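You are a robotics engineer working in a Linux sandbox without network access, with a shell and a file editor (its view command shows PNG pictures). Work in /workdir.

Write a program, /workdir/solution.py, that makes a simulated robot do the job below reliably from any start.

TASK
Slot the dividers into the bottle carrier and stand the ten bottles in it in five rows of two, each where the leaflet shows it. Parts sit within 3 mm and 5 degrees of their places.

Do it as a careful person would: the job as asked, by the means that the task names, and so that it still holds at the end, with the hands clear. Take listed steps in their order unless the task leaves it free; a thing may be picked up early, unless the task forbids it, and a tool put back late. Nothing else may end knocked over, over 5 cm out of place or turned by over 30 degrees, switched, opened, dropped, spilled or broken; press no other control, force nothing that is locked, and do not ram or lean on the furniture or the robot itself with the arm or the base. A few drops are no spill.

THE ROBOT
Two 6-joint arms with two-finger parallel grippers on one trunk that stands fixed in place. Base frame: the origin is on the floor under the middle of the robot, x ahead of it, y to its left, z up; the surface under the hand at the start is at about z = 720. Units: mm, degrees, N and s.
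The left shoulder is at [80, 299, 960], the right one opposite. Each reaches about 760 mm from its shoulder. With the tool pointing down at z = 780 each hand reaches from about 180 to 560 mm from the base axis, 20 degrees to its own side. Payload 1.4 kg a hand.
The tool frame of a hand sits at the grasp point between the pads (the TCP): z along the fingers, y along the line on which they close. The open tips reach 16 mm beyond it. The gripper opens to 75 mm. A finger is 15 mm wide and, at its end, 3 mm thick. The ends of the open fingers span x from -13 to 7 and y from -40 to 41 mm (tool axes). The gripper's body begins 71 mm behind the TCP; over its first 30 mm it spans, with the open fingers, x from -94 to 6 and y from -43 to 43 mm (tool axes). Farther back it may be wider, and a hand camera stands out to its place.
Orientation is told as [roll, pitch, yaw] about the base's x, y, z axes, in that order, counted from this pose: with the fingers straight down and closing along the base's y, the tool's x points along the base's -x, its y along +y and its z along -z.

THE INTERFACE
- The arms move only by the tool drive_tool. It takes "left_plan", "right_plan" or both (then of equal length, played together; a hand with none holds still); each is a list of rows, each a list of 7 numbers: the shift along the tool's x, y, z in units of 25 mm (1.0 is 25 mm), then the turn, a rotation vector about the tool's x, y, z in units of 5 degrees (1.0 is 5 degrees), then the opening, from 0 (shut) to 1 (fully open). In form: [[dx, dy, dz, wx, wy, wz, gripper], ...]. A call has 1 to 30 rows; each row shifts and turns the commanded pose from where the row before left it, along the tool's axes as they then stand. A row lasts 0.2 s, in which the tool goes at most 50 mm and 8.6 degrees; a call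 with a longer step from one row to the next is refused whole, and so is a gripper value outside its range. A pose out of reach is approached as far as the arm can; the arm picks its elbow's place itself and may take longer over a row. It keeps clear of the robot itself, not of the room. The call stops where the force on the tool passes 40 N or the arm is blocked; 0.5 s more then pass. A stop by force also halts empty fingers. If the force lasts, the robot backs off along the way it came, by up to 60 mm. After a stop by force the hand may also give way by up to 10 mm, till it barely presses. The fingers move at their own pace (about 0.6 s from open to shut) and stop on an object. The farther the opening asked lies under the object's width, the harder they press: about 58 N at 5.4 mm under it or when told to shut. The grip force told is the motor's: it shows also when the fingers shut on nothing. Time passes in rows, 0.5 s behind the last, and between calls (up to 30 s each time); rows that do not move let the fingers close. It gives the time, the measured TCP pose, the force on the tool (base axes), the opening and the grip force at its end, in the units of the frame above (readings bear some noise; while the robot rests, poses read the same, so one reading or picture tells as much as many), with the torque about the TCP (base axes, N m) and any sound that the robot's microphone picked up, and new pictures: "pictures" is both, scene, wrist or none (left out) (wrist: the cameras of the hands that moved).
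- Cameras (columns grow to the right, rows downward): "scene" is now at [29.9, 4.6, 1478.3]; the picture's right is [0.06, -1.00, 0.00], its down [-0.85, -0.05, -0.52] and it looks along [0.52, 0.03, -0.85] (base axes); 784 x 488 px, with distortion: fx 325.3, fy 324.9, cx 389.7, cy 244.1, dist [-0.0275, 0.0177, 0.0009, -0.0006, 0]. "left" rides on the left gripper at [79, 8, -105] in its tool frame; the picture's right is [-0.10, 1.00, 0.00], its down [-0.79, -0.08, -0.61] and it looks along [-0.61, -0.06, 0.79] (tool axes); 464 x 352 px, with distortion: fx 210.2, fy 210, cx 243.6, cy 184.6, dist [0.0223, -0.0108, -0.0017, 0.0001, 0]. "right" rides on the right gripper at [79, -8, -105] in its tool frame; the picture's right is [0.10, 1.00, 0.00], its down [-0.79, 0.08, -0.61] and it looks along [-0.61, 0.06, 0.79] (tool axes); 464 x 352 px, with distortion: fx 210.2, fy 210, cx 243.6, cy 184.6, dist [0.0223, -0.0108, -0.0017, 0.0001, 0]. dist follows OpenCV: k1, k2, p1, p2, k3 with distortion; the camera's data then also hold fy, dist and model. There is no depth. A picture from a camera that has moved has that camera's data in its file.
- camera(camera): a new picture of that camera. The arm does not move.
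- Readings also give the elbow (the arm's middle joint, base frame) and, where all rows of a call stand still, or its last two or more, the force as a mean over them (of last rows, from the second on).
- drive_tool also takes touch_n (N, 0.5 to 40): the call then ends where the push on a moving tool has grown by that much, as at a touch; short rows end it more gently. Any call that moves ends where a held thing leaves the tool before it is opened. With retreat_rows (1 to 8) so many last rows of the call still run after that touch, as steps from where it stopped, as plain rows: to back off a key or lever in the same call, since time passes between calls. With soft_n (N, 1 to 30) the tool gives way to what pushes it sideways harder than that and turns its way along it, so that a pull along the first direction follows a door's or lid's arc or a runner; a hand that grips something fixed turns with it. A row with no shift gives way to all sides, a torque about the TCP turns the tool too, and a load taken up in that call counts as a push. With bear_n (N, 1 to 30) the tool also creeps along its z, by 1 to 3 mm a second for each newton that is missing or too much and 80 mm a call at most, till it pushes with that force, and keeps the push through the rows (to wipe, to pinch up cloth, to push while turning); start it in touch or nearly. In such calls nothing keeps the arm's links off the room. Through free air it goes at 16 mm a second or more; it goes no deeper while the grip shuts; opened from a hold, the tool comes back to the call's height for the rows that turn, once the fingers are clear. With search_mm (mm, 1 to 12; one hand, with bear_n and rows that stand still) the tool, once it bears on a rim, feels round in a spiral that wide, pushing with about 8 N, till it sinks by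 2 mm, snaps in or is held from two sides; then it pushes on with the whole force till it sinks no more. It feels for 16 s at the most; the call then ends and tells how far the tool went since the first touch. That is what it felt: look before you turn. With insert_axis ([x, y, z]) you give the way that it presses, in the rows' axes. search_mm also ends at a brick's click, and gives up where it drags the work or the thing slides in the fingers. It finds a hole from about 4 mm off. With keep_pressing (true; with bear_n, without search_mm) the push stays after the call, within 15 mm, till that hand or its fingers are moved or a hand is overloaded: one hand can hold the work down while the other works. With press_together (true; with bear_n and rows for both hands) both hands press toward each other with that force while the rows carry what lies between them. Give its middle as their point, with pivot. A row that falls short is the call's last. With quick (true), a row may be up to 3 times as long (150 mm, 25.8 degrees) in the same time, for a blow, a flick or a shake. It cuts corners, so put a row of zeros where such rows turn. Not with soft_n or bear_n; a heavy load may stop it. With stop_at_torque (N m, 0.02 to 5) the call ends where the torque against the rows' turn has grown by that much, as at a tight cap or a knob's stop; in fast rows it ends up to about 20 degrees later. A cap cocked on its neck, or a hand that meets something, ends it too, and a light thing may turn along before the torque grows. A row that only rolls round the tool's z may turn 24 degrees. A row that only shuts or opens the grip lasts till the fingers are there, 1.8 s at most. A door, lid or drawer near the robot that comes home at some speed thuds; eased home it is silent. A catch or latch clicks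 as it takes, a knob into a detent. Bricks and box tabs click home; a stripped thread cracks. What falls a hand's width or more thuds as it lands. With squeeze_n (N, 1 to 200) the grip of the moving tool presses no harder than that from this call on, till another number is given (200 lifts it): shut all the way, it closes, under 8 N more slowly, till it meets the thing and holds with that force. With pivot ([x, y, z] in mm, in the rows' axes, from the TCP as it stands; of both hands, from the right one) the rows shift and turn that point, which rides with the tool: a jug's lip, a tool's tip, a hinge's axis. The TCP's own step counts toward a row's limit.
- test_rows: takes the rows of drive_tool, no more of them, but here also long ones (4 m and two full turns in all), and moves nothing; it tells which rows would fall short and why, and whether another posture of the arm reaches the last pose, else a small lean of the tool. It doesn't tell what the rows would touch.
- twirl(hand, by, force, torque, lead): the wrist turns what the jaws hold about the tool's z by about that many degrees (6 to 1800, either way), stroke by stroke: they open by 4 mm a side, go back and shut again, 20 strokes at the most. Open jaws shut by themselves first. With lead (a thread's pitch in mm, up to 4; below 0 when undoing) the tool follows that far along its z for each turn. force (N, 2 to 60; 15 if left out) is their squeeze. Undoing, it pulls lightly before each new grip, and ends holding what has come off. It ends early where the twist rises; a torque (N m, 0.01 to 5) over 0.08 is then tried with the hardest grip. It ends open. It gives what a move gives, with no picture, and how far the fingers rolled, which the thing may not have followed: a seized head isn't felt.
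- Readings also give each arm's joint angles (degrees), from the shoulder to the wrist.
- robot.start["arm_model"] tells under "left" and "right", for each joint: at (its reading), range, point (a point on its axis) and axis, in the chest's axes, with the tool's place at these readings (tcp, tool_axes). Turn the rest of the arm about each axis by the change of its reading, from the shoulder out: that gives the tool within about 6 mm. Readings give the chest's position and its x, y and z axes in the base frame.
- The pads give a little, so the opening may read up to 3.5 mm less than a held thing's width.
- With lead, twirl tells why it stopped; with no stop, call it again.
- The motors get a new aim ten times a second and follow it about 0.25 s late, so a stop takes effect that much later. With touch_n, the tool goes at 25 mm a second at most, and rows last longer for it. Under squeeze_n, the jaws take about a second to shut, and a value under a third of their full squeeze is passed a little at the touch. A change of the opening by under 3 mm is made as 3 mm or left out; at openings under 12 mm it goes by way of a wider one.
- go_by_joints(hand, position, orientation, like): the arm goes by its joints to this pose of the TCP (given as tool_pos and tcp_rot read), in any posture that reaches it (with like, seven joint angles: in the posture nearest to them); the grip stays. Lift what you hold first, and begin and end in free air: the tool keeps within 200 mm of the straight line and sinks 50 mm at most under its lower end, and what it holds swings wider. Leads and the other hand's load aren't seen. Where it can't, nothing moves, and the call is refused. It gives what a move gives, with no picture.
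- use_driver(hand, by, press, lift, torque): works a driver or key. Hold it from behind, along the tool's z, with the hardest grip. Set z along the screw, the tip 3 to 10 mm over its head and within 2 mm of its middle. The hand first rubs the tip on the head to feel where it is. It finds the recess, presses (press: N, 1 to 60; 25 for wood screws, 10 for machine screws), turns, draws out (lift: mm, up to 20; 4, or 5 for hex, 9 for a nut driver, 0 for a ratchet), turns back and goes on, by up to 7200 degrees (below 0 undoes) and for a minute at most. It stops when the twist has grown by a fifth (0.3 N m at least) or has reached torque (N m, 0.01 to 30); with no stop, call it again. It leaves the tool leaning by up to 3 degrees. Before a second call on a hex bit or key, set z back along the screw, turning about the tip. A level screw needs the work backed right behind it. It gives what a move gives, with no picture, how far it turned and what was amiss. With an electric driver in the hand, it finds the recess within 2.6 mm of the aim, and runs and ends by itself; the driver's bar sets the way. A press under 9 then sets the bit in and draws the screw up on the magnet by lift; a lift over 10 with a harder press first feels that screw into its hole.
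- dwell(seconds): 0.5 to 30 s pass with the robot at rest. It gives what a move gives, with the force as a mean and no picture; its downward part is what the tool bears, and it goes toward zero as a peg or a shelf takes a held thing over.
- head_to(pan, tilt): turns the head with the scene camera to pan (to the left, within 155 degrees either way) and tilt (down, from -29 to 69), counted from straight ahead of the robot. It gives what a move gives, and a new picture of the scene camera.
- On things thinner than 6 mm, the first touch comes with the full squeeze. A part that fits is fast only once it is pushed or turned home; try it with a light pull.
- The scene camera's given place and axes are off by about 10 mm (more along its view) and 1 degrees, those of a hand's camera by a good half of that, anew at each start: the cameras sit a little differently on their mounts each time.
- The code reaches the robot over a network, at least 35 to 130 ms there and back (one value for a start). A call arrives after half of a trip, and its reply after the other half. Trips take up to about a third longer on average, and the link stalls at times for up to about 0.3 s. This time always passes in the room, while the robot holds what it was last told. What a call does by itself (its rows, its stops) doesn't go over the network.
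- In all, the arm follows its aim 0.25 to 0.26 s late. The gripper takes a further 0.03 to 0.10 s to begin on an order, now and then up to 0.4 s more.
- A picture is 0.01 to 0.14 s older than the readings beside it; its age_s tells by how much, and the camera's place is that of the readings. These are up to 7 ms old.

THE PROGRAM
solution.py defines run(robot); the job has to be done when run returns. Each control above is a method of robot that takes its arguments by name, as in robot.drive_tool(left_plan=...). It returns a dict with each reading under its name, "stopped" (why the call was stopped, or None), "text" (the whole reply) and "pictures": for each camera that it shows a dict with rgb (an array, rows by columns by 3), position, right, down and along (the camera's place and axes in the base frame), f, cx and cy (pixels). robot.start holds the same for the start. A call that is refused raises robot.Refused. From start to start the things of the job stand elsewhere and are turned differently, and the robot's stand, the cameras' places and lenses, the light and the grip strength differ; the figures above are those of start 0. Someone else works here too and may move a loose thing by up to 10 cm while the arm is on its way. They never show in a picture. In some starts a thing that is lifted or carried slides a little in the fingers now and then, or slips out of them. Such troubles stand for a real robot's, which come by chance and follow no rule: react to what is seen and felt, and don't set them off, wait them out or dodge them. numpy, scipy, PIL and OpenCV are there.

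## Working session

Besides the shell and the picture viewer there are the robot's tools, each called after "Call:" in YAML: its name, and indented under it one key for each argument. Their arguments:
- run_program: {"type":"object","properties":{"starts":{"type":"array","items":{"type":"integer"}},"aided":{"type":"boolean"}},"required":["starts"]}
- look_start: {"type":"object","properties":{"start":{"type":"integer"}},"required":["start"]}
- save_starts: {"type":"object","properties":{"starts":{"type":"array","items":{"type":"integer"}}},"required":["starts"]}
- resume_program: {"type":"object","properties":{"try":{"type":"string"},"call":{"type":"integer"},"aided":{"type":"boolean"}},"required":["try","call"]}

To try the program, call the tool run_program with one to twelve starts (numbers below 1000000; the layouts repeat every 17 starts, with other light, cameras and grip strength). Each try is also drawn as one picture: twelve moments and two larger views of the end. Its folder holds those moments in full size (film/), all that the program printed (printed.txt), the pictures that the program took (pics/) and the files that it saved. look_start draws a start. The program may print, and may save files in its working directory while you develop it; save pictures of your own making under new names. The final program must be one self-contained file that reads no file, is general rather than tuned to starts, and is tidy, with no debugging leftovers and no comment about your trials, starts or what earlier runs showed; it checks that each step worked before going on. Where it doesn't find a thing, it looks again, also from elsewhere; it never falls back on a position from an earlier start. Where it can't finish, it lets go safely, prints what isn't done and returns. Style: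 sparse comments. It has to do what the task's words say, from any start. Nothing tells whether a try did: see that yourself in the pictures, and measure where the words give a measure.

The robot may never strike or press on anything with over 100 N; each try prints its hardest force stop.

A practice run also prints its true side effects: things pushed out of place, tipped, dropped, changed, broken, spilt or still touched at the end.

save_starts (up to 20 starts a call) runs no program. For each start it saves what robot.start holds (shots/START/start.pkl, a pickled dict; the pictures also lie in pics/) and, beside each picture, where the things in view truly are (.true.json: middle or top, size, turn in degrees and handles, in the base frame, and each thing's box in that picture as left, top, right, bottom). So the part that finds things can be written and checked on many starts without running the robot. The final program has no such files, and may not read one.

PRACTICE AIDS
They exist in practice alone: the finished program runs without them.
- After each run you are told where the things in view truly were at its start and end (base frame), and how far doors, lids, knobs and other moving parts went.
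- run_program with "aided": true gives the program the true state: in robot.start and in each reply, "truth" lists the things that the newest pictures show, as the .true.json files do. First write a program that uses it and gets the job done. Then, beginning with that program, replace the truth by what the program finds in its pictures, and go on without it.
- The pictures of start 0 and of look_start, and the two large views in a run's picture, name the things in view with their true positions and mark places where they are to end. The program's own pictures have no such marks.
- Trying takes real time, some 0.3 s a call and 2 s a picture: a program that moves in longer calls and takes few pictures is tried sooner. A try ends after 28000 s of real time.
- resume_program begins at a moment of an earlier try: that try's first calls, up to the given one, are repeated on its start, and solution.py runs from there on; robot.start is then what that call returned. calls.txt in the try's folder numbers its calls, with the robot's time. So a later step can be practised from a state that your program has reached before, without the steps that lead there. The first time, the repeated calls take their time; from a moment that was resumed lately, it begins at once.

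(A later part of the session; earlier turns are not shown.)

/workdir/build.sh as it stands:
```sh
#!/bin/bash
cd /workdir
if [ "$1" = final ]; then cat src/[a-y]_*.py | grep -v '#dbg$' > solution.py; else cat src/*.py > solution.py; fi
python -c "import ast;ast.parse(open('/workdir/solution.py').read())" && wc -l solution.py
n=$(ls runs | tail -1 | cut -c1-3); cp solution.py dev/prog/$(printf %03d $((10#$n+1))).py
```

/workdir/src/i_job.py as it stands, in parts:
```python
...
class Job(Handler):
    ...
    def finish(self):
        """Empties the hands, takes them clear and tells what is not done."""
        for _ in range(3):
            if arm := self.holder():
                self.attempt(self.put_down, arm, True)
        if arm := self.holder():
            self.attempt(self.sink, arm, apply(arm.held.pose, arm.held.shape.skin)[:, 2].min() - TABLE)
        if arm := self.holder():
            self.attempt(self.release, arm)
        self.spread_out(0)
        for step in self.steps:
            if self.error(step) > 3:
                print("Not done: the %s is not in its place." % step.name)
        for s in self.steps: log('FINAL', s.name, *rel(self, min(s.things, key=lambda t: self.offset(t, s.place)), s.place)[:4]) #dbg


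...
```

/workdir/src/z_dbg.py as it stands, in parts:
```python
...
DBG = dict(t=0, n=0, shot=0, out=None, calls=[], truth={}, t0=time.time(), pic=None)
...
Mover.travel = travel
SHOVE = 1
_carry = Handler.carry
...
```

```bash
cd /workdir; cat src/d_arm.py src/e_move.py
```

```text
# ---------------------------------------------------------------- arms

class Chain:
    """Kinematics of one arm; all methods take batches."""

    def __init__(self, model, chest):
        self.used = np.flatnonzero(norm(model["axis"], axis=1) > 0.5)
        self.zero, self.range = (np.array(model[k], float)[self.used] for k in ("at", "range"))
        self.points = apply(chest, model["point"])[self.used]
        self.axes = unit(np.array(model["axis"])[self.used]) @ chest[:3, :3].T
        self.tool = chest @ pose(turn(turn_of(np.array(model["tool_axes"]).T)), model["tcp"])
        self.cross = np.cross(np.eye(3), self.axes[:, None])

    def forward(self, q):
        """Tool pose, and the axis and a point of each joint."""
        a = ((q - self.zero) * DEG)[..., None, None]
        R = np.eye(3) + np.sin(a) * self.cross + (1 - np.cos(a)) * (self.cross @ self.cross)
        T = pose(R, self.points - (R @ self.points[..., None])[..., 0])
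        for j in range(1, 6):
            T[..., j, :, :] = T[..., j - 1, :, :] @ T[..., j, :, :]
        axes, points = ((T[..., :3, :3] @ v[..., None])[..., 0] for v in (self.axes, self.points))
        return T[..., 5, :, :] @ self.tool, axes, points + T[..., :3, 3]

    def jacobian(self, q, point=None):
        """Tool pose, and the mm and degrees by which a degree of each joint moves a point on the tool."""
        T, axes, points = self.forward(q)
        lever = (T[..., None, :3, 3] if point is None else point) - points
        return T, np.swapaxes(np.concatenate([np.cross(axes, lever) * DEG, axes], -1), -1, -2)

    def inverse(self, goal, q=(0, 20, 80, 40, 90, 0)):
        """Joint angles, and whether they meet the goal."""
        q = np.zeros(goal.shape[:-2] + (6,)) + q
        scale = np.array([1, 1, 1, 4, 4, 4])
        for _ in range(25):
            T, J = self.jacobian(q)
            e = scale * np.concatenate([goal[..., :3, 3] - T[..., :3, 3],
                                        turn_of(goal[..., :3, :3] @ np.swapaxes(T[..., :3, :3], -1, -2))], -1)
            if abs(e).max() < 0.01:
                break
            Jt = np.swapaxes(J, -1, -2) * scale
            step = np.linalg.solve(Jt @ np.swapaxes(Jt, -1, -2) + 0.02 * np.eye(6), Jt @ e[..., None])[..., 0]
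            step /= np.maximum(1, abs(step).max(-1, keepdims=True) / 20)
            q = np.clip(q + step, np.maximum(self.range[:, 0], (-999, -999, 15, -999, 0, -999)), self.range[:, 1])
        return q, norm(e, axis=-1) < 0.5


OPEN, HAND_WEIGHT = 75.0, 10.0
STIFFNESS = np.array([14, 13.2, 13.2, 1.72, 1.72, 1.72])
FRICTION = np.array([0.53, 0.37, 0.73, 0.93, 0.88, 0.96])
DRAG = np.array([0, 0.31, 0.12, 0.4, 0.5, 0])
DROOP = np.array([0, 0.06, 0.03, 0.2, 0.3, 0])
PLAY = np.array([0.25, 0.1, 0.12, 0.15, 0.2, 0.2])
COARSENESS = np.array([0.15, 0.3, 0.4, 0.15, 0.12, 0.12])
MOST_BIAS = np.array([0.6, 0.6, 1.0, 0.6, 0.6, 0.6])


class Arm:
    """An arm as a frame. Its true joint angles are the readings plus an offset, a sag and some play."""

    def __init__(self, belief, name, start):
        self.belief, self.name, self.side = belief, name, 1 if name == "left" else -1
        self.chain = Chain(start["arm_model"][name], shift(*start["chest position"]))
        self.slot, self.local = belief.add(self, 18), np.zeros((3, 6))
        self.local[1, 3] = 0.6
        belief.loosen(self.slot, np.diag(np.r_[1.2, 1.8, 1.8, 1.8, 1.5, 1.5, 0, 0.1, 0.1, 0.3, 0.3, 0.3, PLAY]))
        self.q, self.held = self.chain.zero, None
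        self.read(start)
        self.camera = Camera(belief, start["pictures"][name], self.chain.forward(self.q)[0], self)
        self.camera.loosen((6, 6, 7, 0.55, 0.55, 0.55))
        self.command, self.command_known, self.opening = self.q, False, OPEN
        self.friction, self.bias, self.calibrated = FRICTION.copy(), np.zeros(6), False

    def read(self, reply):
        R = Rotation.from_euler("xyz", reply[self.name + "_tcp_rot"], degrees=True).as_matrix() @ np.diag([-1, 1, -1])
        joints = np.array(reply[self.name + "_joint angles"])[self.chain.used]
        before, self.q = self.q, self.chain.inverse(pose(R, reply[self.name + "_tool_pos"]), joints)[0]
        self.width = reply[self.name + "_gripper_width"]
        self.cache = None
        moved = abs(self.q - before).max()
        if moved > 0.05:
            self.local = self.local * [[1], [1], [0]]
            self.belief.loosen(slice(self.slot.stop - 6, self.slot.stop), np.diag(PLAY), anew=True)
            self.doubt(0.012 * np.sqrt(moved))

    def doubt(self, degrees):
        self.belief.loosen(slice(self.slot.start, self.slot.start + 6), degrees * np.eye(6))

    def load(self):
        return apply(self.held.local, self.held.shape.middle) if self.held else np.zeros(3)

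    def moments(self, q):
        """About each joint: the lever of the hand's weight, and the moment of the load. Lengths in 100 mm."""
        T, axes, points = self.chain.forward(q)
        hand, load = (-np.cross(axes, apply(T, [p]) - points)[..., 2] / 100 for p in ((-35, 0, -100), self.load()))
        return hand, load * (self.held.shape.weight if self.held else 0)

    def levers(self, q):
        hand, load = self.moments(q)
        return hand + load / HAND_WEIGHT

    def slack(self, q):
        """True joint angles less the readings."""
        return self.local[0] + self.local[1] * self.levers(q) + self.local[2]

    def lead(self, way, q=None):
        """How far the command has to run ahead of each joint to move it that way, or to keep it still."""
        hand, load = self.moments(self.q if q is None else q)
        load = load / STIFFNESS
        return way * (self.friction + DRAG * abs(hand) + 0.08 * abs(load)) + self.bias - DROOP * hand - load

    def solve(self, goal):
        """True joint angles for tool poses, and by how many degrees they keep within reach."""
        q, met = self.chain.inverse(goal)
        read = q - self.slack(q)
        low, high = (self.chain.range + (5, -5)).T
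        low[2] = 32
        x, _, z = np.moveaxis(apply(self.chain.forward(read)[0], HAND_BALLS), -1, 0)
        off_trunk = x - BALL_RADII[:len(HAND_BALLS)] - np.interp(z, (950, 1070), (150, 110))
        return q, np.where(met, np.concatenate([read - low, high - read, off_trunk / 2], -1).min(-1), -99)

    def state(self):
        if self.cache is None or self.cache[0] is not self.local:
            q = self.q + self.slack(self.q)
            self.cache = self.local, (q, *self.chain.forward(q), self.levers(self.q))
        return self.cache[1]

    @property
    def joints(self):
        return self.state()[0]

    @property
    def pose(self):
        return self.state()[1]

    def correct(self, error):
        self.local = self.local + error.reshape(3, 6)

    def motion(self):
        _, _, axes, points, levers = self.state()
        M, J = np.zeros((6, len(self.belief.cov))), twists(axes, points)
        M[:, self.slot] = np.hstack([J, J * levers, J])
        return M

    def solids(self, q=None):
        T, axes, points = self.state()[1:4] if q is None else self.chain.forward(q)
        parts = [hand_solids(round(self.width)) @ inv(T)]
        for j, link in enumerate(LINKS, 1):
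            z = unit(points[j + 1] - points[j])
            parts.append(link @ inv(pose(np.array([axes[j], np.cross(z, axes[j]), z]).T, points[j])))
        return np.vstack(parts)

    def balls(self, q):
        """Centres of balls that cover hand and arm, where the robot itself takes them to be."""
        T, _, points = self.chain.forward(q - self.slack(q))
        forearm = np.linspace(points[..., 2, :], points[..., 3, :], 5, axis=-2)
        return np.concatenate([apply(T, HAND_BALLS), points[..., None, 1:3, :].mean(-2), forearm, points[..., 4:5, :]], -2)

    def trace_fingers(self, view):
        lines = (FINGER_EDGES[:, 1:].reshape(-1, 2, 3) + FINGER_EDGES[:, :1, None] * (0, self.width / 2, 0)) * (1, self.side, 1)
        lines = np.array([[0.9, 0.1], [0.1, 0.9], [0, 0]]) @ lines
        points, tangents, bright = view.spread(lines, self.camera.local[:3, 3], 3)
        uv, normals, _, motion = view.trace(apply(self.pose, points), tangents @ self.pose[:3, :3].T, bright)
        return uv, normals, np.full(len(uv), -self.side), motion


def gap(a, b):
    """The room between two arms' balls; the robot refuses to bring it under about 10 mm."""
    return (norm(a[..., None, :] - b[..., None, :, :], axis=-1) - BALL_RADII[:, None] - BALL_RADII).min((-1, -2))


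@cache
def hand_solids(width):
    return solids_of(hand_hulls(width))


@cache
def hand_skin(width):
    hulls = hand_hulls(width)
    return np.vstack([skin_of(hulls[:4], 11), skin_of(hulls[4:6], 35), skin_of(hulls[6:], 18)])


# ---------------------------------------------------------------- moving

class Trouble(Exception):
    """A step did not go as planned."""
    tries = 1


class Impasse(Trouble):
    """A step cannot be begun as things stand, so it is worth fewer repeats."""
    tries = 3


class Mover:
    """Drives the arms along clear paths, allowing for the friction of their joints."""

    def __init__(self, robot):
        self.robot, self.reply, self.belief = robot, robot.start, Belief()
        self.arms = self.belief.arms = [Arm(self.belief, name, robot.start) for name in ("left", "right")]
        self.things, self.shyness = self.belief.things, 0
        self.brink = np.zeros((0, 3))

    def other(self, arm):
        return self.arms[arm is self.arms[0]]

    def note(self, reply):
        self.reply = reply
        for arm in self.arms:
            arm.read(reply)

    def drive(self, arm, commands):
        """Sends joint commands as rows of tool steps."""
        steps = [arm.command]
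        for q in commands:
            a, b = arm.chain.forward(np.array([steps[-1], q]))[0]
            steps += list(np.linspace(steps[-1], q, int(distance(a, b) / 47) + 2)[1:])
        poses = arm.chain.forward(np.array(steps))[0]
        moves = inv(poses[:-1]) @ poses[1:]
        rows = np.c_[moves[:, :3, 3] / 25, turn_of(moves[:, :3, :3]) / 5, np.full(len(moves), arm.opening / OPEN)]
        arm.command = steps[-1]
        for i in range(0, len(rows), 30):
            self.note(self.robot.drive_tool(**{arm.name + "_plan": rows[i:i + 30].tolist()}))
            if problem := self.reply["stopped"] or "out of reach" * ("out of reach" in self.reply["text"]):
                self.shyness = min(self.shyness + 15 * ("other arm" in self.reply["text"]), 60)
                self.take_over(arm)
                raise Trouble(problem)

    def take_over(self, arm):
        """At the start and after a stop the commanded pose is unknown, so it is set to where the arm stands."""
        position, orientation, joints = (self.reply[arm.name + key] for key in ("_tool_pos", "_tcp_rot", "_joint angles"))
        arm.command, arm.command_known = arm.q, False
        with suppress(self.robot.Refused):
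            self.note(self.robot.go_by_joints(hand=arm.name, position=position, orientation=orientation, like=joints))
            arm.command_known = True

    def relax(self, arm):
        self.drive(arm, [arm.q + arm.lead(0)])

    def grip(self, arm, opening):
        arm.opening = min(opening, OPEN)
        self.drive(arm, [arm.command])

    def follow(self, arm, legs, learn=True):
        """Runs through legs, each given as true joint angles along it and a pace in mm a row."""
        path = [arm.joints]
        for knots, pace in legs:
            knots = np.vstack([path[-1], knots])
            poses = arm.chain.forward(knots)[0]
            along = np.r_[0, np.cumsum(distance(poses[:-1], poses[1:]) + 1e-6)]
            t = np.linspace(0, 1, int(along[-1] / pace) + 3)[1:]
            at = along[-1] * (t - 0.6 * np.sin(2 * np.pi * t) / (2 * np.pi))
            path += list(np.array([np.interp(at, along, k) for k in knots.T]).T)
        path = np.array(path) - arm.slack(np.array(path))
        way, turned, commands = np.zeros(6), path[0], []
        for i in range(1, len(path)):
            ahead = path[min(i + 1, len(path) - 1)]
            way = np.where(abs(ahead - turned) > 0.15, np.sign(ahead - turned), way)
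            turned = np.clip(turned, ahead - 0.15, ahead + 0.15)
            commands.append(path[i] + arm.lead(way, path[i]))
        self.drive(arm, commands + [commands[-1], path[-1] + arm.lead(0, path[-1])])
        short = (path[-1] - arm.q) * way
        log('   follow', arm.name, len(commands), arm.held and arm.held.name, 'short', short, 'way', way.astype(int), 'err', (arm.chain.forward(arm.q)[0] - arm.chain.forward(path[-1])[0])[:3, 3]) #dbg
        if learn:
            short = 0.08 * np.clip(short, -0.6, 0.6) * (abs(path[-1] - path[max(len(path) - 7, 0)]) > 0.8)
            arm.friction = np.clip(arm.friction + short, FRICTION - 0.4, FRICTION + 0.8)
            arm.bias = np.clip(arm.bias + short * way, -MOST_BIAS, MOST_BIAS)

    def glide(self, arm, goal, pace=8, learn=True):
        """Moves the tool straight to a pose."""
        start = arm.pose
        t = np.linspace(0, 1, 7)[1:, None]
        q, reach = arm.solve(pose(start[:3, :3] @ turn(t * turn_of(start[:3, :3].T @ goal[:3, :3])),
                                  start[:3, 3] + t * (goal - start)[:3, 3]))
        if reach.max() < -4:
            raise Trouble("out of reach")
        self.follow(arm, [(q[reach >= -4], pace)], learn)

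    def obstacles(self, arm, ignore=()):
        return np.vstack([t.solids() for t in self.things if t.known and t is not arm.held and t not in ignore] +
                         [np.zeros((0, 14, 4))])

    def clearance(self, poses, skin, solids, floor=TABLE + 12):
        """Least distance from the solids and from the table of a skin at each pose."""
        points = apply(poses.reshape(-1, 4, 4), skin)
        gaps = []
        for part in np.array_split(points, len(points) // 10 + 1):
            flat = part.reshape(-1, 3)
            bounds = box(*zip(flat.min(0), flat.max(0)))
            near = solids[heights(solids, bounds).min(2).max(1) < 60]
            gap = heights(near, flat).max(1).min(0, initial=60)
            gaps.append(np.minimum(gap, flat[:, 2] - floor).reshape(len(part), -1).min(1))
        return np.concatenate(gaps).reshape(poses.shape[:-2])

    def risk(self, points):
        """By how much points lie nearer to the table's edge than is safe for a thing that may fall."""
        return (points[..., :2] @ self.brink[:, :2].T + self.brink[:, 2] + 130).max(-1, initial=0)

    def travel(self, arm, goal, opening=0):
        """Moves the tool to a pose by way of two points chosen to keep it clear and its load over the table."""
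        end, reach = arm.solve(goal)
        if reach < -4:
            raise Trouble("out of reach")
        arm.opening = opening
        skin, load = hand_skin(round(max(arm.width, opening))), arm.load()
        if arm.held:
            skin = np.vstack([skin, apply(arm.held.local, arm.held.shape.skin)])
        other = self.other(arm)
        solids, balls = np.vstack([self.obstacles(arm), other.solids()]), other.balls(other.joints)

        def clearances(q):
            poses = arm.chain.forward(q)[0]
            return poses, np.minimum(self.clearance(poses, skin, solids), gap(arm.balls(q), balls) + 10 - self.shyness)

        def cost(a, b):
            count = int(distance(*arm.chain.forward(np.array([a, b]))[0]) / 20) + 2
            poses, free = clearances(np.linspace(a, b, count))
            wanted = np.minimum((room - 3 + 0.15 * distance(poses[:, None], ends)).min(1), 35)
            lack = max(0, (wanted - free).max())
            track = apply(poses, [load])[:, 0, :2]
            risk = self.risk((track[1:] + track[:-1]) / 2) * bool(arm.held)
            DBG['lack'] = round(lack), round(risk.max()) #dbg
            return 40 * lack + 0.3 * lack ** 3 + norm(np.diff(track, axis=0), axis=1) @ (risk / 35) ** 2

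        def ways_out(T, q):
            back = unit((arm.chain.points[0] - T[:3, 3]) * (1, 1, 0))
            offsets = box((0, 70, 150) + (-70,) * int(T[0, 3] < 480), (0, -70, 70), (0, 50, 110, 170, 240))[1:]
            vias, reach = arm.solve(pose(p=offsets @ np.array([back, np.cross(UP, back), UP])) @ T)
            vias = np.vstack([q, vias[reach > 0]])
            poses = arm.chain.forward(vias)[0]
            return vias, poses, distance(poses, T) + [cost(q, via) for via in vias] + 40 * (np.arange(len(vias)) > 0)

        ends, room = clearances(np.array([arm.joints, end]))
        (outs, out_poses, out_costs), (ins, in_poses, in_costs) = ways_out(arm.pose, arm.joints), ways_out(goal, end)
        least = out_costs[:, None] + in_costs + distance(out_poses[:, None], in_poses)
        best = np.inf, 0, 0
        for i, j in zip(*np.unravel_index(np.argsort(least, None)[:400], least.shape)):
            if least[i, j] < best[0]:
                best = min(best, (least[i, j] + cost(outs[i], ins[j]), i, j))
        _, i, j = best
        log('  travel', arm.name, 'room', room, 'via', out_poses[i][:3, 3], in_poses[j][:3, 3], goal[:3, 3], 'lack', [(cost(*ab), DBG['lack'])[1] for ab in ((arm.joints, outs[i]), (outs[i], ins[j]), (ins[j], end))]) #dbg
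        self.follow(arm, [(outs[i], 22)] * bool(i) + [(np.linspace(outs[i], ins[j], 8), 29)] + [(end, 20)] * bool(j))
        if not arm.command_known:
            self.take_over(arm)

    def nudge(self, arm, jacobian, error, urge):
        """A small correction by those joints that can make it most surely. Gives the urge for the next one."""
        best = np.inf, None
        for chosen in list(product((0, 1), repeat=6))[1:]:
            A = jacobian * chosen
            step = np.linalg.solve(A.T @ A + 0.03 * np.eye(6), A.T @ error)
            cost = ((A @ step - error) ** 2).sum() + ((A * COARSENESS) ** 2).sum() + 0.03 * (step @ step + sum(chosen))
            if cost < best[0]:
                best = cost, step
        step, before = best[1], arm.q
        way = np.sign(step.round(2))
        urge = urge * (urge * way >= 0)
        self.drive(arm, [before + step + arm.lead(k * (way + urge * abs(way))) for k in (1.2, 0.9, 0.9, 0)])
        log('    nudge', step, 'got', arm.q - before, 'urge', urge, 'bias', arm.bias) #dbg
        moved = arm.q - before
        creep = np.clip(moved, -0.6, 0.6) * (way == 0) * (abs(moved) > 0.12)
        arm.bias = np.clip(arm.bias - creep * (0, 0.2, 0.5, 0.2, 0, 0), -MOST_BIAS, MOST_BIAS)
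        return urge + 0.25 * way * (moved * way < 0.4 * abs(step))


def distance(a, b):
    """The longer of the shift and the turn between poses, a degree counting as much as in a row's limit."""
    angle = np.arccos(np.clip(((a[..., :3, :3] * b[..., :3, :3]).sum((-1, -2)) - 1) / 2, -1, 1)) / DEG
    return np.maximum(norm(a[..., :3, 3] - b[..., :3, 3], axis=-1), 5.8 * angle)
```

```bash
cd /workdir; cat src/f_watch.py src/g_plan.py
```

```text
# ---------------------------------------------------------------- keeping track

GROUND = box(np.arange(320, 701, 10), np.arange(-700, 701, 10), (TABLE,))
LOOKOUTS = [(260, 470, 1000, 0, 4), (370, 200, 1000, -20, 6), (455, 330, 980, 0, 10), (390, 500, 980, 15, 8),
            (530, 260, 960, -10, 20), (470, 430, 960, -40, 16), (330, 330, 980, 0, 0)]
EVERYWHERE = (550, 0), (240, 640)


def stances(thing):
    """The ways in which a thing may stand on the table or on a tray, and how far it may be off each."""
    if thing.shape.round:
        return [shift(z=TABLE + 3)], (4, 4, 2, 0.1, 0.1, 0)
    if thing.shape is CARRIER:
        return shift(z=TABLE) @ spin(np.arange(-48, 49, 4)), (5, 5, 0.05, 0.02, 0.02, 3)
    return shift(z=TABLE + 4) @ spin(np.arange(-48, 49, 4)), (5, 3, 1, 1, 0.2, 3)


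class Watcher(Mover):
    """Finds the things and keeps their poses up to date."""

    def __init__(self, robot):
        super().__init__(robot)
        self.scene = Camera(self.belief, robot.start["pictures"]["scene"])
        self.scene.loosen((8, 9, 14, 0.8, 0.8, 0.6))
        self.carrier = Thing(self.belief, "carrier", CARRIER)
        self.dividers = [Thing(self.belief, "divider", DIVIDER) for _ in SLOTS]
        self.bottles = [Thing(self.belief, name, BOTTLES[name]) for name in CELLS]
        self.things += [self.carrier] + self.bottles + self.dividers
        self.votes, self.room = np.zeros((2, len(GROUND)))
        self.views = []

    def take_pictures(self, arms=None):
        """New views from the given arms' cameras, or from all cameras."""
        cameras = {arm.name: arm.camera for arm in arms or self.arms} | ({} if arms else {"scene": self.scene})
        self.views = [View(self.robot.camera(camera=name)["pictures"][name], camera) for name, camera in cameras.items()]

    def look(self, arms=None):
        """Updates all things from new pictures, and gives how well each one matched."""
        self.take_pictures(arms)
        self.views = [v for v in self.views if v.camera is self.scene or self.belief.locate(v)]
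        qualities = {}
        for thing in sorted((t for t in self.things if t.known), key=lambda t: t.parent in self.arms):
            if thing.parent in self.arms:
                thing.loosen((0.3, 0.05, 0.3, 0.05, 0.2, 0.05), thing.parent.pose)
            elif thing is self.carrier:
                thing.loosen((0.25, 0.25, 0, 0, 0, 0.1))
            elif not upright(thing.pose):
                thing.loosen((2, 2, 1, 1, 1, 1), np.eye(4))
            elif not thing.parent:
                thing.loosen((0.12, 0.12, 0.03, 0.01, 0.01, 0.03))
            elif thing.shape.round:
                thing.loosen((0.08, 0.08, 0, 0, 0, 0))
            qualities[thing] = self.belief.fit(thing, self.views)
            if not arms and not thing.parent and None not in (thing.cap_evidence, qualities[thing]):
                qualities[thing] = self.reconsider(thing, qualities[thing])
        missed = [t for t, quality in qualities.items() if quality is not None and quality < SEEN and not t.parent]
        log('  look', ' '.join('%s:%d' % (t.name[:4], 100 * q) for t, q in qualities.items() if q is not None)) #dbg
        shoot(self) #dbg
        if not arms:
            for thing in missed:
                thing.known = False
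            for thing in missed:
                if upright(thing.pose):
                    qualities[thing] = self.find([thing], thing.at[:2], (120, 120), need=0.6)
            for thing in missed:
                thing.known = True
        return qualities

    def reconsider(self, bottle, quality):
        """A bottle that has toppled looks much the same end for end or shifted along itself, so those are tried too."""
        belief, T, results = self.belief, bottle.pose, []
        saved, shifts = belief.save(), range(-36, 37, 12) if abs(T[2, 2]) < 0.98 else (0,)
        for end, known in ((T, quality), (T @ pose(turn([180, 0, 0]), UP * bottle.shape.height), 0)):
            poses = [end @ shift(z=z) for z in shifts if z or not known]
            known = belief.choose(bottle, self.views, poses, (4, 4, 1.5, 1, 1, 2), max(known + 0.05, SEEN)) or known
            results.append((known, known + belief.seam_share(bottle, self.views) * (known >= SEEN), belief.save()))
            belief.restore(saved)
        evidence = bottle.cap_evidence + results[0][1] - results[1][1]
        log('  reconsider', bottle.name, evidence, np.array([r[:2] for r in results]).ravel()) if evidence < 1 else 0 #dbg
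        quality, _, saved = results[int(evidence < 0)]
        bottle.cap_evidence = min(abs(evidence), 1)
        belief.restore(saved)
        return quality

    def find(self, things, centre, reach, need=0.55):
        """Searches the newest views for things. The best matches are settled first; gives the last one's quality."""
        options, quality = {}, 0
        for thing in things:
            if thing.shape not in options:
                options[thing.shape] = self.belief.scan(thing, self.views, stances(thing)[0], centre, reach)

        def choose(thing):
            poses = [T for T in options[thing.shape] if not self.belief.taken(thing, T)]
            return self.belief.choose(thing, self.views, poses[:8], stances(thing)[1], need)

        def trial(thing):
            saved, known = self.belief.save(), thing.known
            quality = choose(thing)
            self.belief.restore(saved)
            thing.known = known
            return -quality

        for thing in sorted(things, key=trial):
            quality = choose(thing)
            log('  find', thing.name, quality, thing.at, turn_of(thing.pose[:3, :3])) #dbg
        return quality

    def seek(self, thing, need):
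        """Searches for a lost thing: standing free, standing in the carrier, or toppled."""
        near = thing.at[:2], (200, 200)
        need = self.find([thing], *near, need) or self.find([thing], *EVERYWHERE, need) or need
        if thing is not self.carrier:
            seats = CELLS.values() if thing.shape.round else [shift(z=z) @ slot for slot in SLOTS for z in range(0, 60, 12)]
            spread = (2, 2, 0.2, 0.05, 0.05, 0) if thing.shape.round else (0.6, 0.5, 5, 0.5, 2, 0.3)
            seats = [self.carrier.pose @ seat for seat in seats]
            need = self.belief.choose(thing, self.views, seats, spread, need - 0.05, self.carrier) or need
        if thing.shape.round:
            poses = self.belief.hunt(thing, self.views, *near) + self.belief.hunt(thing, self.views, (560, 80), (260, 660))
            if quality := self.belief.choose(thing, self.views, poses, (4, 4, 4, 3, 3, 3), need + 0.03):
                thing.cap_evidence = 0
                self.reconsider(thing, quality)
            need = quality or need #dbg
        log('  seek', thing.name, thing.known, need, thing.middle, thing.pose[:3, 2], 'true', true(self, thing, None, np.eye(4))) #dbg

    def map_table(self):
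        """Votes on where the views show bare table, judged by the colour in front of the carrier."""
        front = apply(self.carrier.pose, box((-90, -105), np.arange(-100, 101, 20), (0,)))
        for view in self.views:
            screens = self.belief.screens(None, view)
            near, seen = (view.inside(view.project(p)) & ~hidden(screens, view.camera.at, p, 8) for p in (front, GROUND))
            if near.sum() > 4:
                wood = np.median(view.colours[view.pixels(view.project(front[near]))], axis=0)
                likeness = view.likeness(view.project(GROUND), (wood, (0.035, 0.045, 0.22)))
                self.votes += seen * (likeness - 0.5) * unit(view.camera.at - GROUND)[:, 2] ** 4
        for divider in self.dividers:
            self.votes -= divider.known * (abs(apply(inv(divider.pose), GROUND)[:, :2]) < (90, 40)).all(1)
        bare = cv2.medianBlur((self.votes > 0.02).reshape(len(np.unique(GROUND[:, 0])), -1).astype(np.uint8), 3)
        self.room = 10 * cv2.distanceTransform(np.pad(bare, 1), cv2.DIST_L2, 5)[1:-1, 1:-1].ravel()
        if (self.room >= 20).sum() > 200:
            inner = GROUND[self.room >= 20]
            self.brink = ConvexHull((inner[:, None] + box((-15, 150), (-15, 15), (0,))).reshape(-1, 3)[:, :2]).equations

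    def lookout(self, arm, index):
        """Takes a hand to a lookout, if it can go there."""
        x, y, z, yaw, tilt = LOOKOUTS[index]
        goal, other = tool((x, y * arm.side, z), yaw * arm.side, tilt), self.other(arm)
        if gap(arm.balls(arm.solve(goal)[0]), other.balls(other.joints)) > 15:
            with suppress(Trouble):
                self.travel(arm, goal, OPEN)

    def spread_out(self, index):
        for arm in sorted(self.arms, key=lambda arm: arm.side * arm.pose[1, 3]):
            if not arm.held:
                self.lookout(arm, index)

    def take_stock(self):
        """Looks from one place after another until every thing in doubt has been found, and then seen again."""
        confirmed = {t for t in self.things if t.parent in self.arms or t in self.dividers and t.parent and t.sure}
        laden = any(arm.held for arm in self.arms)
        confirmed |= {t for t in self.things if t.sure and (not t.known or laden and t is not self.carrier)}
        lost = {}
        for index in (None, 1, 0, 2, 3, 5, 4, 6):
            if index is not None:
                self.spread_out(index)
            qualities, lost = self.look(), {}
            for thing in self.things:
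                quality = qualities.get(thing, 0)
                if thing in confirmed or (quality or 0) >= (0.5 if thing.sure else 0.6):
                    confirmed.add(thing)
                    thing.sure = True
                elif quality is not None and (quality < SEEN or not thing.sure):
                    lost[thing], thing.known, thing.sure = thing.known, False, False
            for thing in lost:
                self.seek(thing, max(qualities.get(thing, 0) + 0.08, 0.58))
            for thing, known in lost.items():
                thing.known |= known
            log('  stock', index, [t.name for t in self.things if not t.sure]) #dbg
            if index is not None and all(t.sure for t in self.things):
                return
        for thing in lost:
            thing.known, thing.sure = (self.belief.fit(thing, self.views) or 0) >= SEEN, True

    def survey(self):
        for arm in self.arms:
            self.belief.match([(arm, View(self.robot.start["pictures"][arm.name], arm.camera))], Arm.trace_fingers)
            self.take_over(arm)
        for index in range(len(LOOKOUTS)):
            self.spread_out(index)
            if not self.carrier.known:
                self.take_pictures()
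                self.views = self.views[-1:]
                self.find([self.carrier], EVERYWHERE[0], (200, 200), need=0.55 - 0.02 * index)
                if not self.carrier.known:
                    continue
                self.find(self.bottles, *EVERYWHERE)
            self.look()
            if index >= 2:
                self.find([t for t in self.things if not t.known], *EVERYWHERE)
            self.map_table()
            if index >= 2 and all(t.known for t in self.things):
                break


# ---------------------------------------------------------------- planning

Plan = namedtuple("Plan", "merit arm pick put")
GOOD = 10
SLIDE = 20  # a divider may be let go this far above its seat


class Planner(Watcher):
    """Chooses hands, grips, spots to set things aside on, and viewpoints."""

    def __init__(self, robot):
        super().__init__(robot)
        self.bad_grips, self.bad_spots = [], []

    def inside(self, T):
        return (abs(apply(inv(self.carrier.pose), T[:3, 3])[:2]) < (70, 160)).all()

    def rise(self, T):
        """How far a thing has to be above that pose to be clear of its surroundings."""
        if not upright(T):
            return 90
        if not self.inside(T):
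            return 40
        at_end = abs(apply(inv(self.carrier.pose), T[:3, 3])[1]) > 105
        return max(TABLE + (HANDLE if at_end else FLOOR + DIVIDER.height) + 14 - T[2, 3], 40)

    def opening(self, shape, T):
        return min(shape.width + (12 if self.inside(T) else 30), OPEN) if upright(T) else OPEN

    def merits(self, arm, shape, grips, T, opening, solids, roll=0):
        """For each grip on a thing at T: its best merit, and the tool's pose in the thing's frame for it."""
        grips = spin(shape.spins)[:, None] @ grips
        poses = T @ grips
        merit = np.full(poses.shape[:2], -199.0)
        outward = unit((T[:3, 3] - arm.chain.points[0]) * (1, 1, 0))
        ok = (poses[..., :3, 1] @ np.cross(UP, outward) > -0.5) & (poses[..., 2, 2] < -0.1)
        if ok.any():
            q, reach = arm.solve(np.array([shift(z=z) @ poses[ok] for z in (0, self.rise(T), 205)]))
            possible = reach[:2].min(0) > -4
            ok[ok], q, reach, high = possible, q[:, possible], reach[:2, possible].min(0), reach[2, possible] > 0
        if ok.any():
            room = self.clearance(poses[ok], hand_skin(round(opening)), solids, TABLE + (12 if upright(T) else -4))
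            merit[ok] = (np.minimum(room, 20) + 3 * np.minimum(room - 8, 0) - 0.03 * abs(q[0, :, 5] - roll)
                         + 0.3 * np.minimum(reach, 20) + 4 * np.minimum(reach, 0) - 3 * ~high * (not self.inside(T)))
        return merit.max(0), grips[merit.argmax(0), np.arange(grips.shape[1])]

    def plan(self, thing, source, target, ignore=()):
        """The best hand and grip to take a thing from one pose to another. A held divider stays with its hand."""
        shape, plans = thing.shape, []
        grips = shape.grips if upright(source) else shape.all_grips
        for arm in [thing.parent] if thing.parent in self.arms and not shape.round else self.arms:
            solids = self.obstacles(arm, [thing, *ignore])
            first, picks = self.merits(arm, shape, grips, source, self.opening(shape, source), solids)
            second, puts = self.merits(arm, shape, grips, target, shape.width + 8, solids)
            merit = np.minimum(first, second) + 0.2 * np.maximum(first, second)
            lever = (grips[:, :3, 3] - shape.middle) @ source[:2, :3].T
            merit -= 0.12 * norm(lever, axis=1) + 4 * upright(source) * grips[:, 0, 2] ** 2
            merit -= 9 * sum(distance(source @ picks, T) < 70 for hand, T in self.bad_grips if hand is arm)
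            i = merit.argmax()
            plans.append(Plan(merit[i], arm, picks[i], puts[i]))
        return max(plans, key=lambda plan: plan.merit)

    def plan_held(self, arm, target):
        """The best way to put the held thing at a pose, as it really lies in the fingers."""
        shape, grip = arm.held.shape, inv(arm.held.local)
        target = target if shape.round else shift(z=SLIDE) @ target
        roll = np.clip(arm.joints[5], -60, 60) * (grip[2, 0] > 0)
        merit, put = self.merits(arm, shape, grip[None], target, shape.width + 8, self.obstacles(arm), roll)
        return Plan(merit[0], arm, grip, put[0])

    def spots(self, thing, near, aside=True):
        """Free places on the bare table, near and safe ones first. Aside means out of the way of the dividers' handling."""
        spots = GROUND[self.room >= 50]
        solids = np.vstack([t.solids() for t in self.things if t.known and t is not thing])
        spots = spots[heights(solids, spots + 40 * UP).max(1).min(0) > 55]
        loose = [d.pose for d in self.dividers if aside and d.known and not d.parent]
        for T in loose + [self.carrier.pose @ slot for slot in SLOTS if loose]:
            spots = spots[(abs(apply(inv(T), spots)[:, :2]) > (240, 90)).any(1)]
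        for other in self.bottles:
            if other.known and other is not thing and not upright(other.pose):
                spots = spots[norm(spots - other.middle, axis=1) > 170]
        for bad in self.bad_spots:
            spots = spots[norm((spots - bad)[:, :2], axis=1) > 35]
        chosen = []
        for spot in spots[np.argsort(norm(spots - near, axis=1) + 3 * self.risk(spots))]:
            if all(norm(spot - other) > 45 for other in chosen):
                chosen.append(spot)
        return [pose(p=spot) for spot in chosen[:14]]

    def beds(self, thing, spots):
        """The ways in which a bottle can lie, or a divider stand, on those spots."""
        shape, beds = thing.shape, []
        rest = pose(turn([0, 90, 0]), (-shape.height / 2, 0, shape.radius)) if shape.round else np.eye(4)
        solids = np.vstack([t.solids() for t in self.things if t.known and t is not thing])
        for spot, turned in product(spots, spin(np.arange(0, 360 if shape.round else 180, 30))):
            spine = apply(spot @ turned, box((-70, -35, 35, 70), (0,), (0,)))
            room = self.room[norm(GROUND - spine[:, None], axis=2).argmin(1)].min()
            if room >= 30 and self.clearance(spot @ turned @ rest, shape.skin, solids, 0) > 20:
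                beds.append(spot @ turned @ rest)
        return beds

    def relay(self, thing, places, goal, least):
        """The plan and place for the best stop on a thing's way to its goal, if any has that much merit."""
        best, held = (None, None), thing.parent in self.arms
        for place in places:
            plan = self.plan_held(thing.parent, place) if held else self.plan(thing, thing.pose, place)
            if plan.merit > least:
                merit = plan.merit if goal is None else min(plan.merit, self.plan(thing, place, goal).merit)
                log('  spot', place[:3, 3], plan.merit, merit) #dbg
                if merit > least:
                    least, best = merit + 1, (plan, place)
                if merit > 18:
                    break
        return best

    def work_room(self, plan, source, target):
        """Joint angles of the working arm along a plan, and a test whether the idle arm is clear of them."""
        work = np.array([shift(z=z) @ T for T in (source @ plan.pick, target @ plan.put) for z in (0, 110)])
        q, idle = plan.arm.solve(work)[0], self.other(plan.arm)
        busy = plan.arm.balls(np.vstack([q, np.linspace(q[1], q[3], 8)] + [plan.arm.joints] * bool(plan.arm.held)))
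        return q, lambda joints, margin: gap(idle.balls(joints), busy).min() > margin + self.shyness

    def make_way(self, plan, source, target):
        """Moves the idle hand off if it is in the way."""
        idle = self.other(plan.arm)
        if not self.work_room(plan, source, target)[1](idle.joints, 22):
            self.lookout(idle, 0)

    def watch(self, plan, thing, target):
        """Puts the idle hand where it is clear of the work and sees the target across the other's line of sight."""
        arm, skin = self.other(plan.arm), hand_skin(round(OPEN))
        q, clear = self.work_room(plan, thing.pose, target)
        focus, options = target[:3, 3] + 90 * UP, [arm.pose]
        for far, yaw, dip in product(range(220, 600, 40), range(10, 90, 15), (30, 42, 54)):
            T = tool((0, 0, 0), -arm.side * yaw, 68 - dip)
            sight = turn([0, 0, -arm.side * yaw]) @ turn([0, dip, 0])[:, 0]
            options.append(pose(p=focus - far * sight - (T @ arm.camera.local)[:3, 3]) @ T)
        options = np.array(options)
        eyes = (options @ arm.camera.local)[:, :3, 3]
        joints, reach = arm.solve(options)
        across = unit((focus - eyes) * (1, 1, 0)) @ (target @ plan.put)[:3, 1]
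        screens = np.vstack([self.obstacles(arm, [thing]), plan.arm.solids(q[2])])
        marks = apply(target, thing.shape.skin)
        seen = np.array([1.05 - hidden(screens, eye, marks, 0).mean() for eye in eyes])
        score = seen * (0.1 + across ** 2) / norm(focus - eyes, axis=1) * (reach > 0)
        score[0] *= 1.4 * clear(arm.joints, 22)
        for i in np.argsort(-score)[:np.count_nonzero(score)]:
            if not i:
                return
            if clear(joints[i], 32) and self.clearance(options[i], skin, self.obstacles(arm)) > 40:
                log('  observer', arm.name, eyes[i], 'across', across[i], 'seen', seen[i]) #dbg
                return self.travel(arm, options[i], OPEN)
        self.lookout(arm, 0)
```

```bash
cd /workdir; sed -i 's/self.attempt(self.put_down, arm, True)/self.attempt(self.put_down, arm)/' src/i_job.py; sed -i 's/^SHOVE = 1/SHOVE = 0/' src/z_dbg.py; ./build.sh final; grep -n "dbg\|DBG\|log(" solution.py | grep -v "np.log" ; python -m pyflakes solution.py 2>&1 | head; cat dev/meas.py; head -3 dev/m015.txt; ls runs | tail -3; df -h /workdir | tail -1
```

```text
1903 solution.py
python3.13: No module named pyflakes
# meas.py FILE: lines "start cx cy yaw, 4 dividers x y, 10 bottles x y"
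import sys,numpy as np
names='blac pink gree blue cora lila purp whit yell grey'.split()
cells=np.array([(32*s,y) for y in (122,61,0,-61,-122) for s in (1,-1)]);A=[]
for l in open(sys.argv[1]):
    v=np.array(l.split(),float)
    if not len(v): continue
    c,yaw,d,b=v[1:3],v[3]+90,v[4:12].reshape(4,2),v[12:].reshape(10,2)
    d=d[np.argsort(d[:,1])];u=np.array([-3,-1,1,3])@d
    a=np.radians(np.clip((np.degrees(np.arctan2(-u[0],u[1]))+yaw)/2,yaw-.5,yaw+.5));R=np.array([[np.cos(a),-np.sin(a)],[np.sin(a),np.cos(a)]])
    e=(b-c)@R-cells;ed=(d-c)@R-[(0,y) for y in (-91.5,-30.5,30.5,91.5)];A.append(e)
    n=np.hypot(*e.T);print(int(v[0]),'div %.1f'%np.hypot(*ed.T).max(),'bottles',*n.round(1),' max %.1f'%n.max())
A=np.array(A)
for i,n in enumerate(names): print(n,A[:,i].mean(0).round(1),A[:,i].std(0).round(1),end=' | ')
31 533 -4 -92 531 -96 532 -35 535 26 536 87 570 118 504 119 568 54 503 57 566 -4 502 -3 564 -65 499 -64 561 -128 497 -126
32 526 -1 -91 525 -93 526 -32 526 29 527 90 559 120 495 121 559 58 494 59 558 -2 494 -1 556 -61 493 -62 555 -124 492 -124
33 547 -6 -97 537 -98 544 -37 552 23 559 84 595 112 529 118 587 52 522 57 579 -11 516 -3 572 -71 509 -63 564 -131 502 -125
031_start80
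031_start85
031_start88
/dev/vda        252G   20G   62G  24% /
```

```bash
cd /workdir; grep -n "put_down" solution.py; grep -n "^SHOVE" src/z_dbg.py; grep -c "dbg\|DBG" solution.py; wc -l solution.py; tail -15 solution.py; ls runs | tail -3
```

```text
1804:            return self.put_down(arm)
1810:        return self.put_down(arm, place())
1818:    def put_down(self, arm, goal=None):
1884:                self.attempt(self.put_down, arm)
63:SHOVE = 0
0
1903 solution.py
        self.spread_out(0)
        for step in self.steps:
            if self.error(step) > 3:
                print("Not done: the %s is not in its place." % step.name)


def run(robot):
    job = Job(robot)
    try:
        job.survey()
        if job.carrier.known:
            job.work()
    except Exception as error:
        print("The work broke off: %r" % error)
    job.finish()
031_start80
031_start85
031_start88
```

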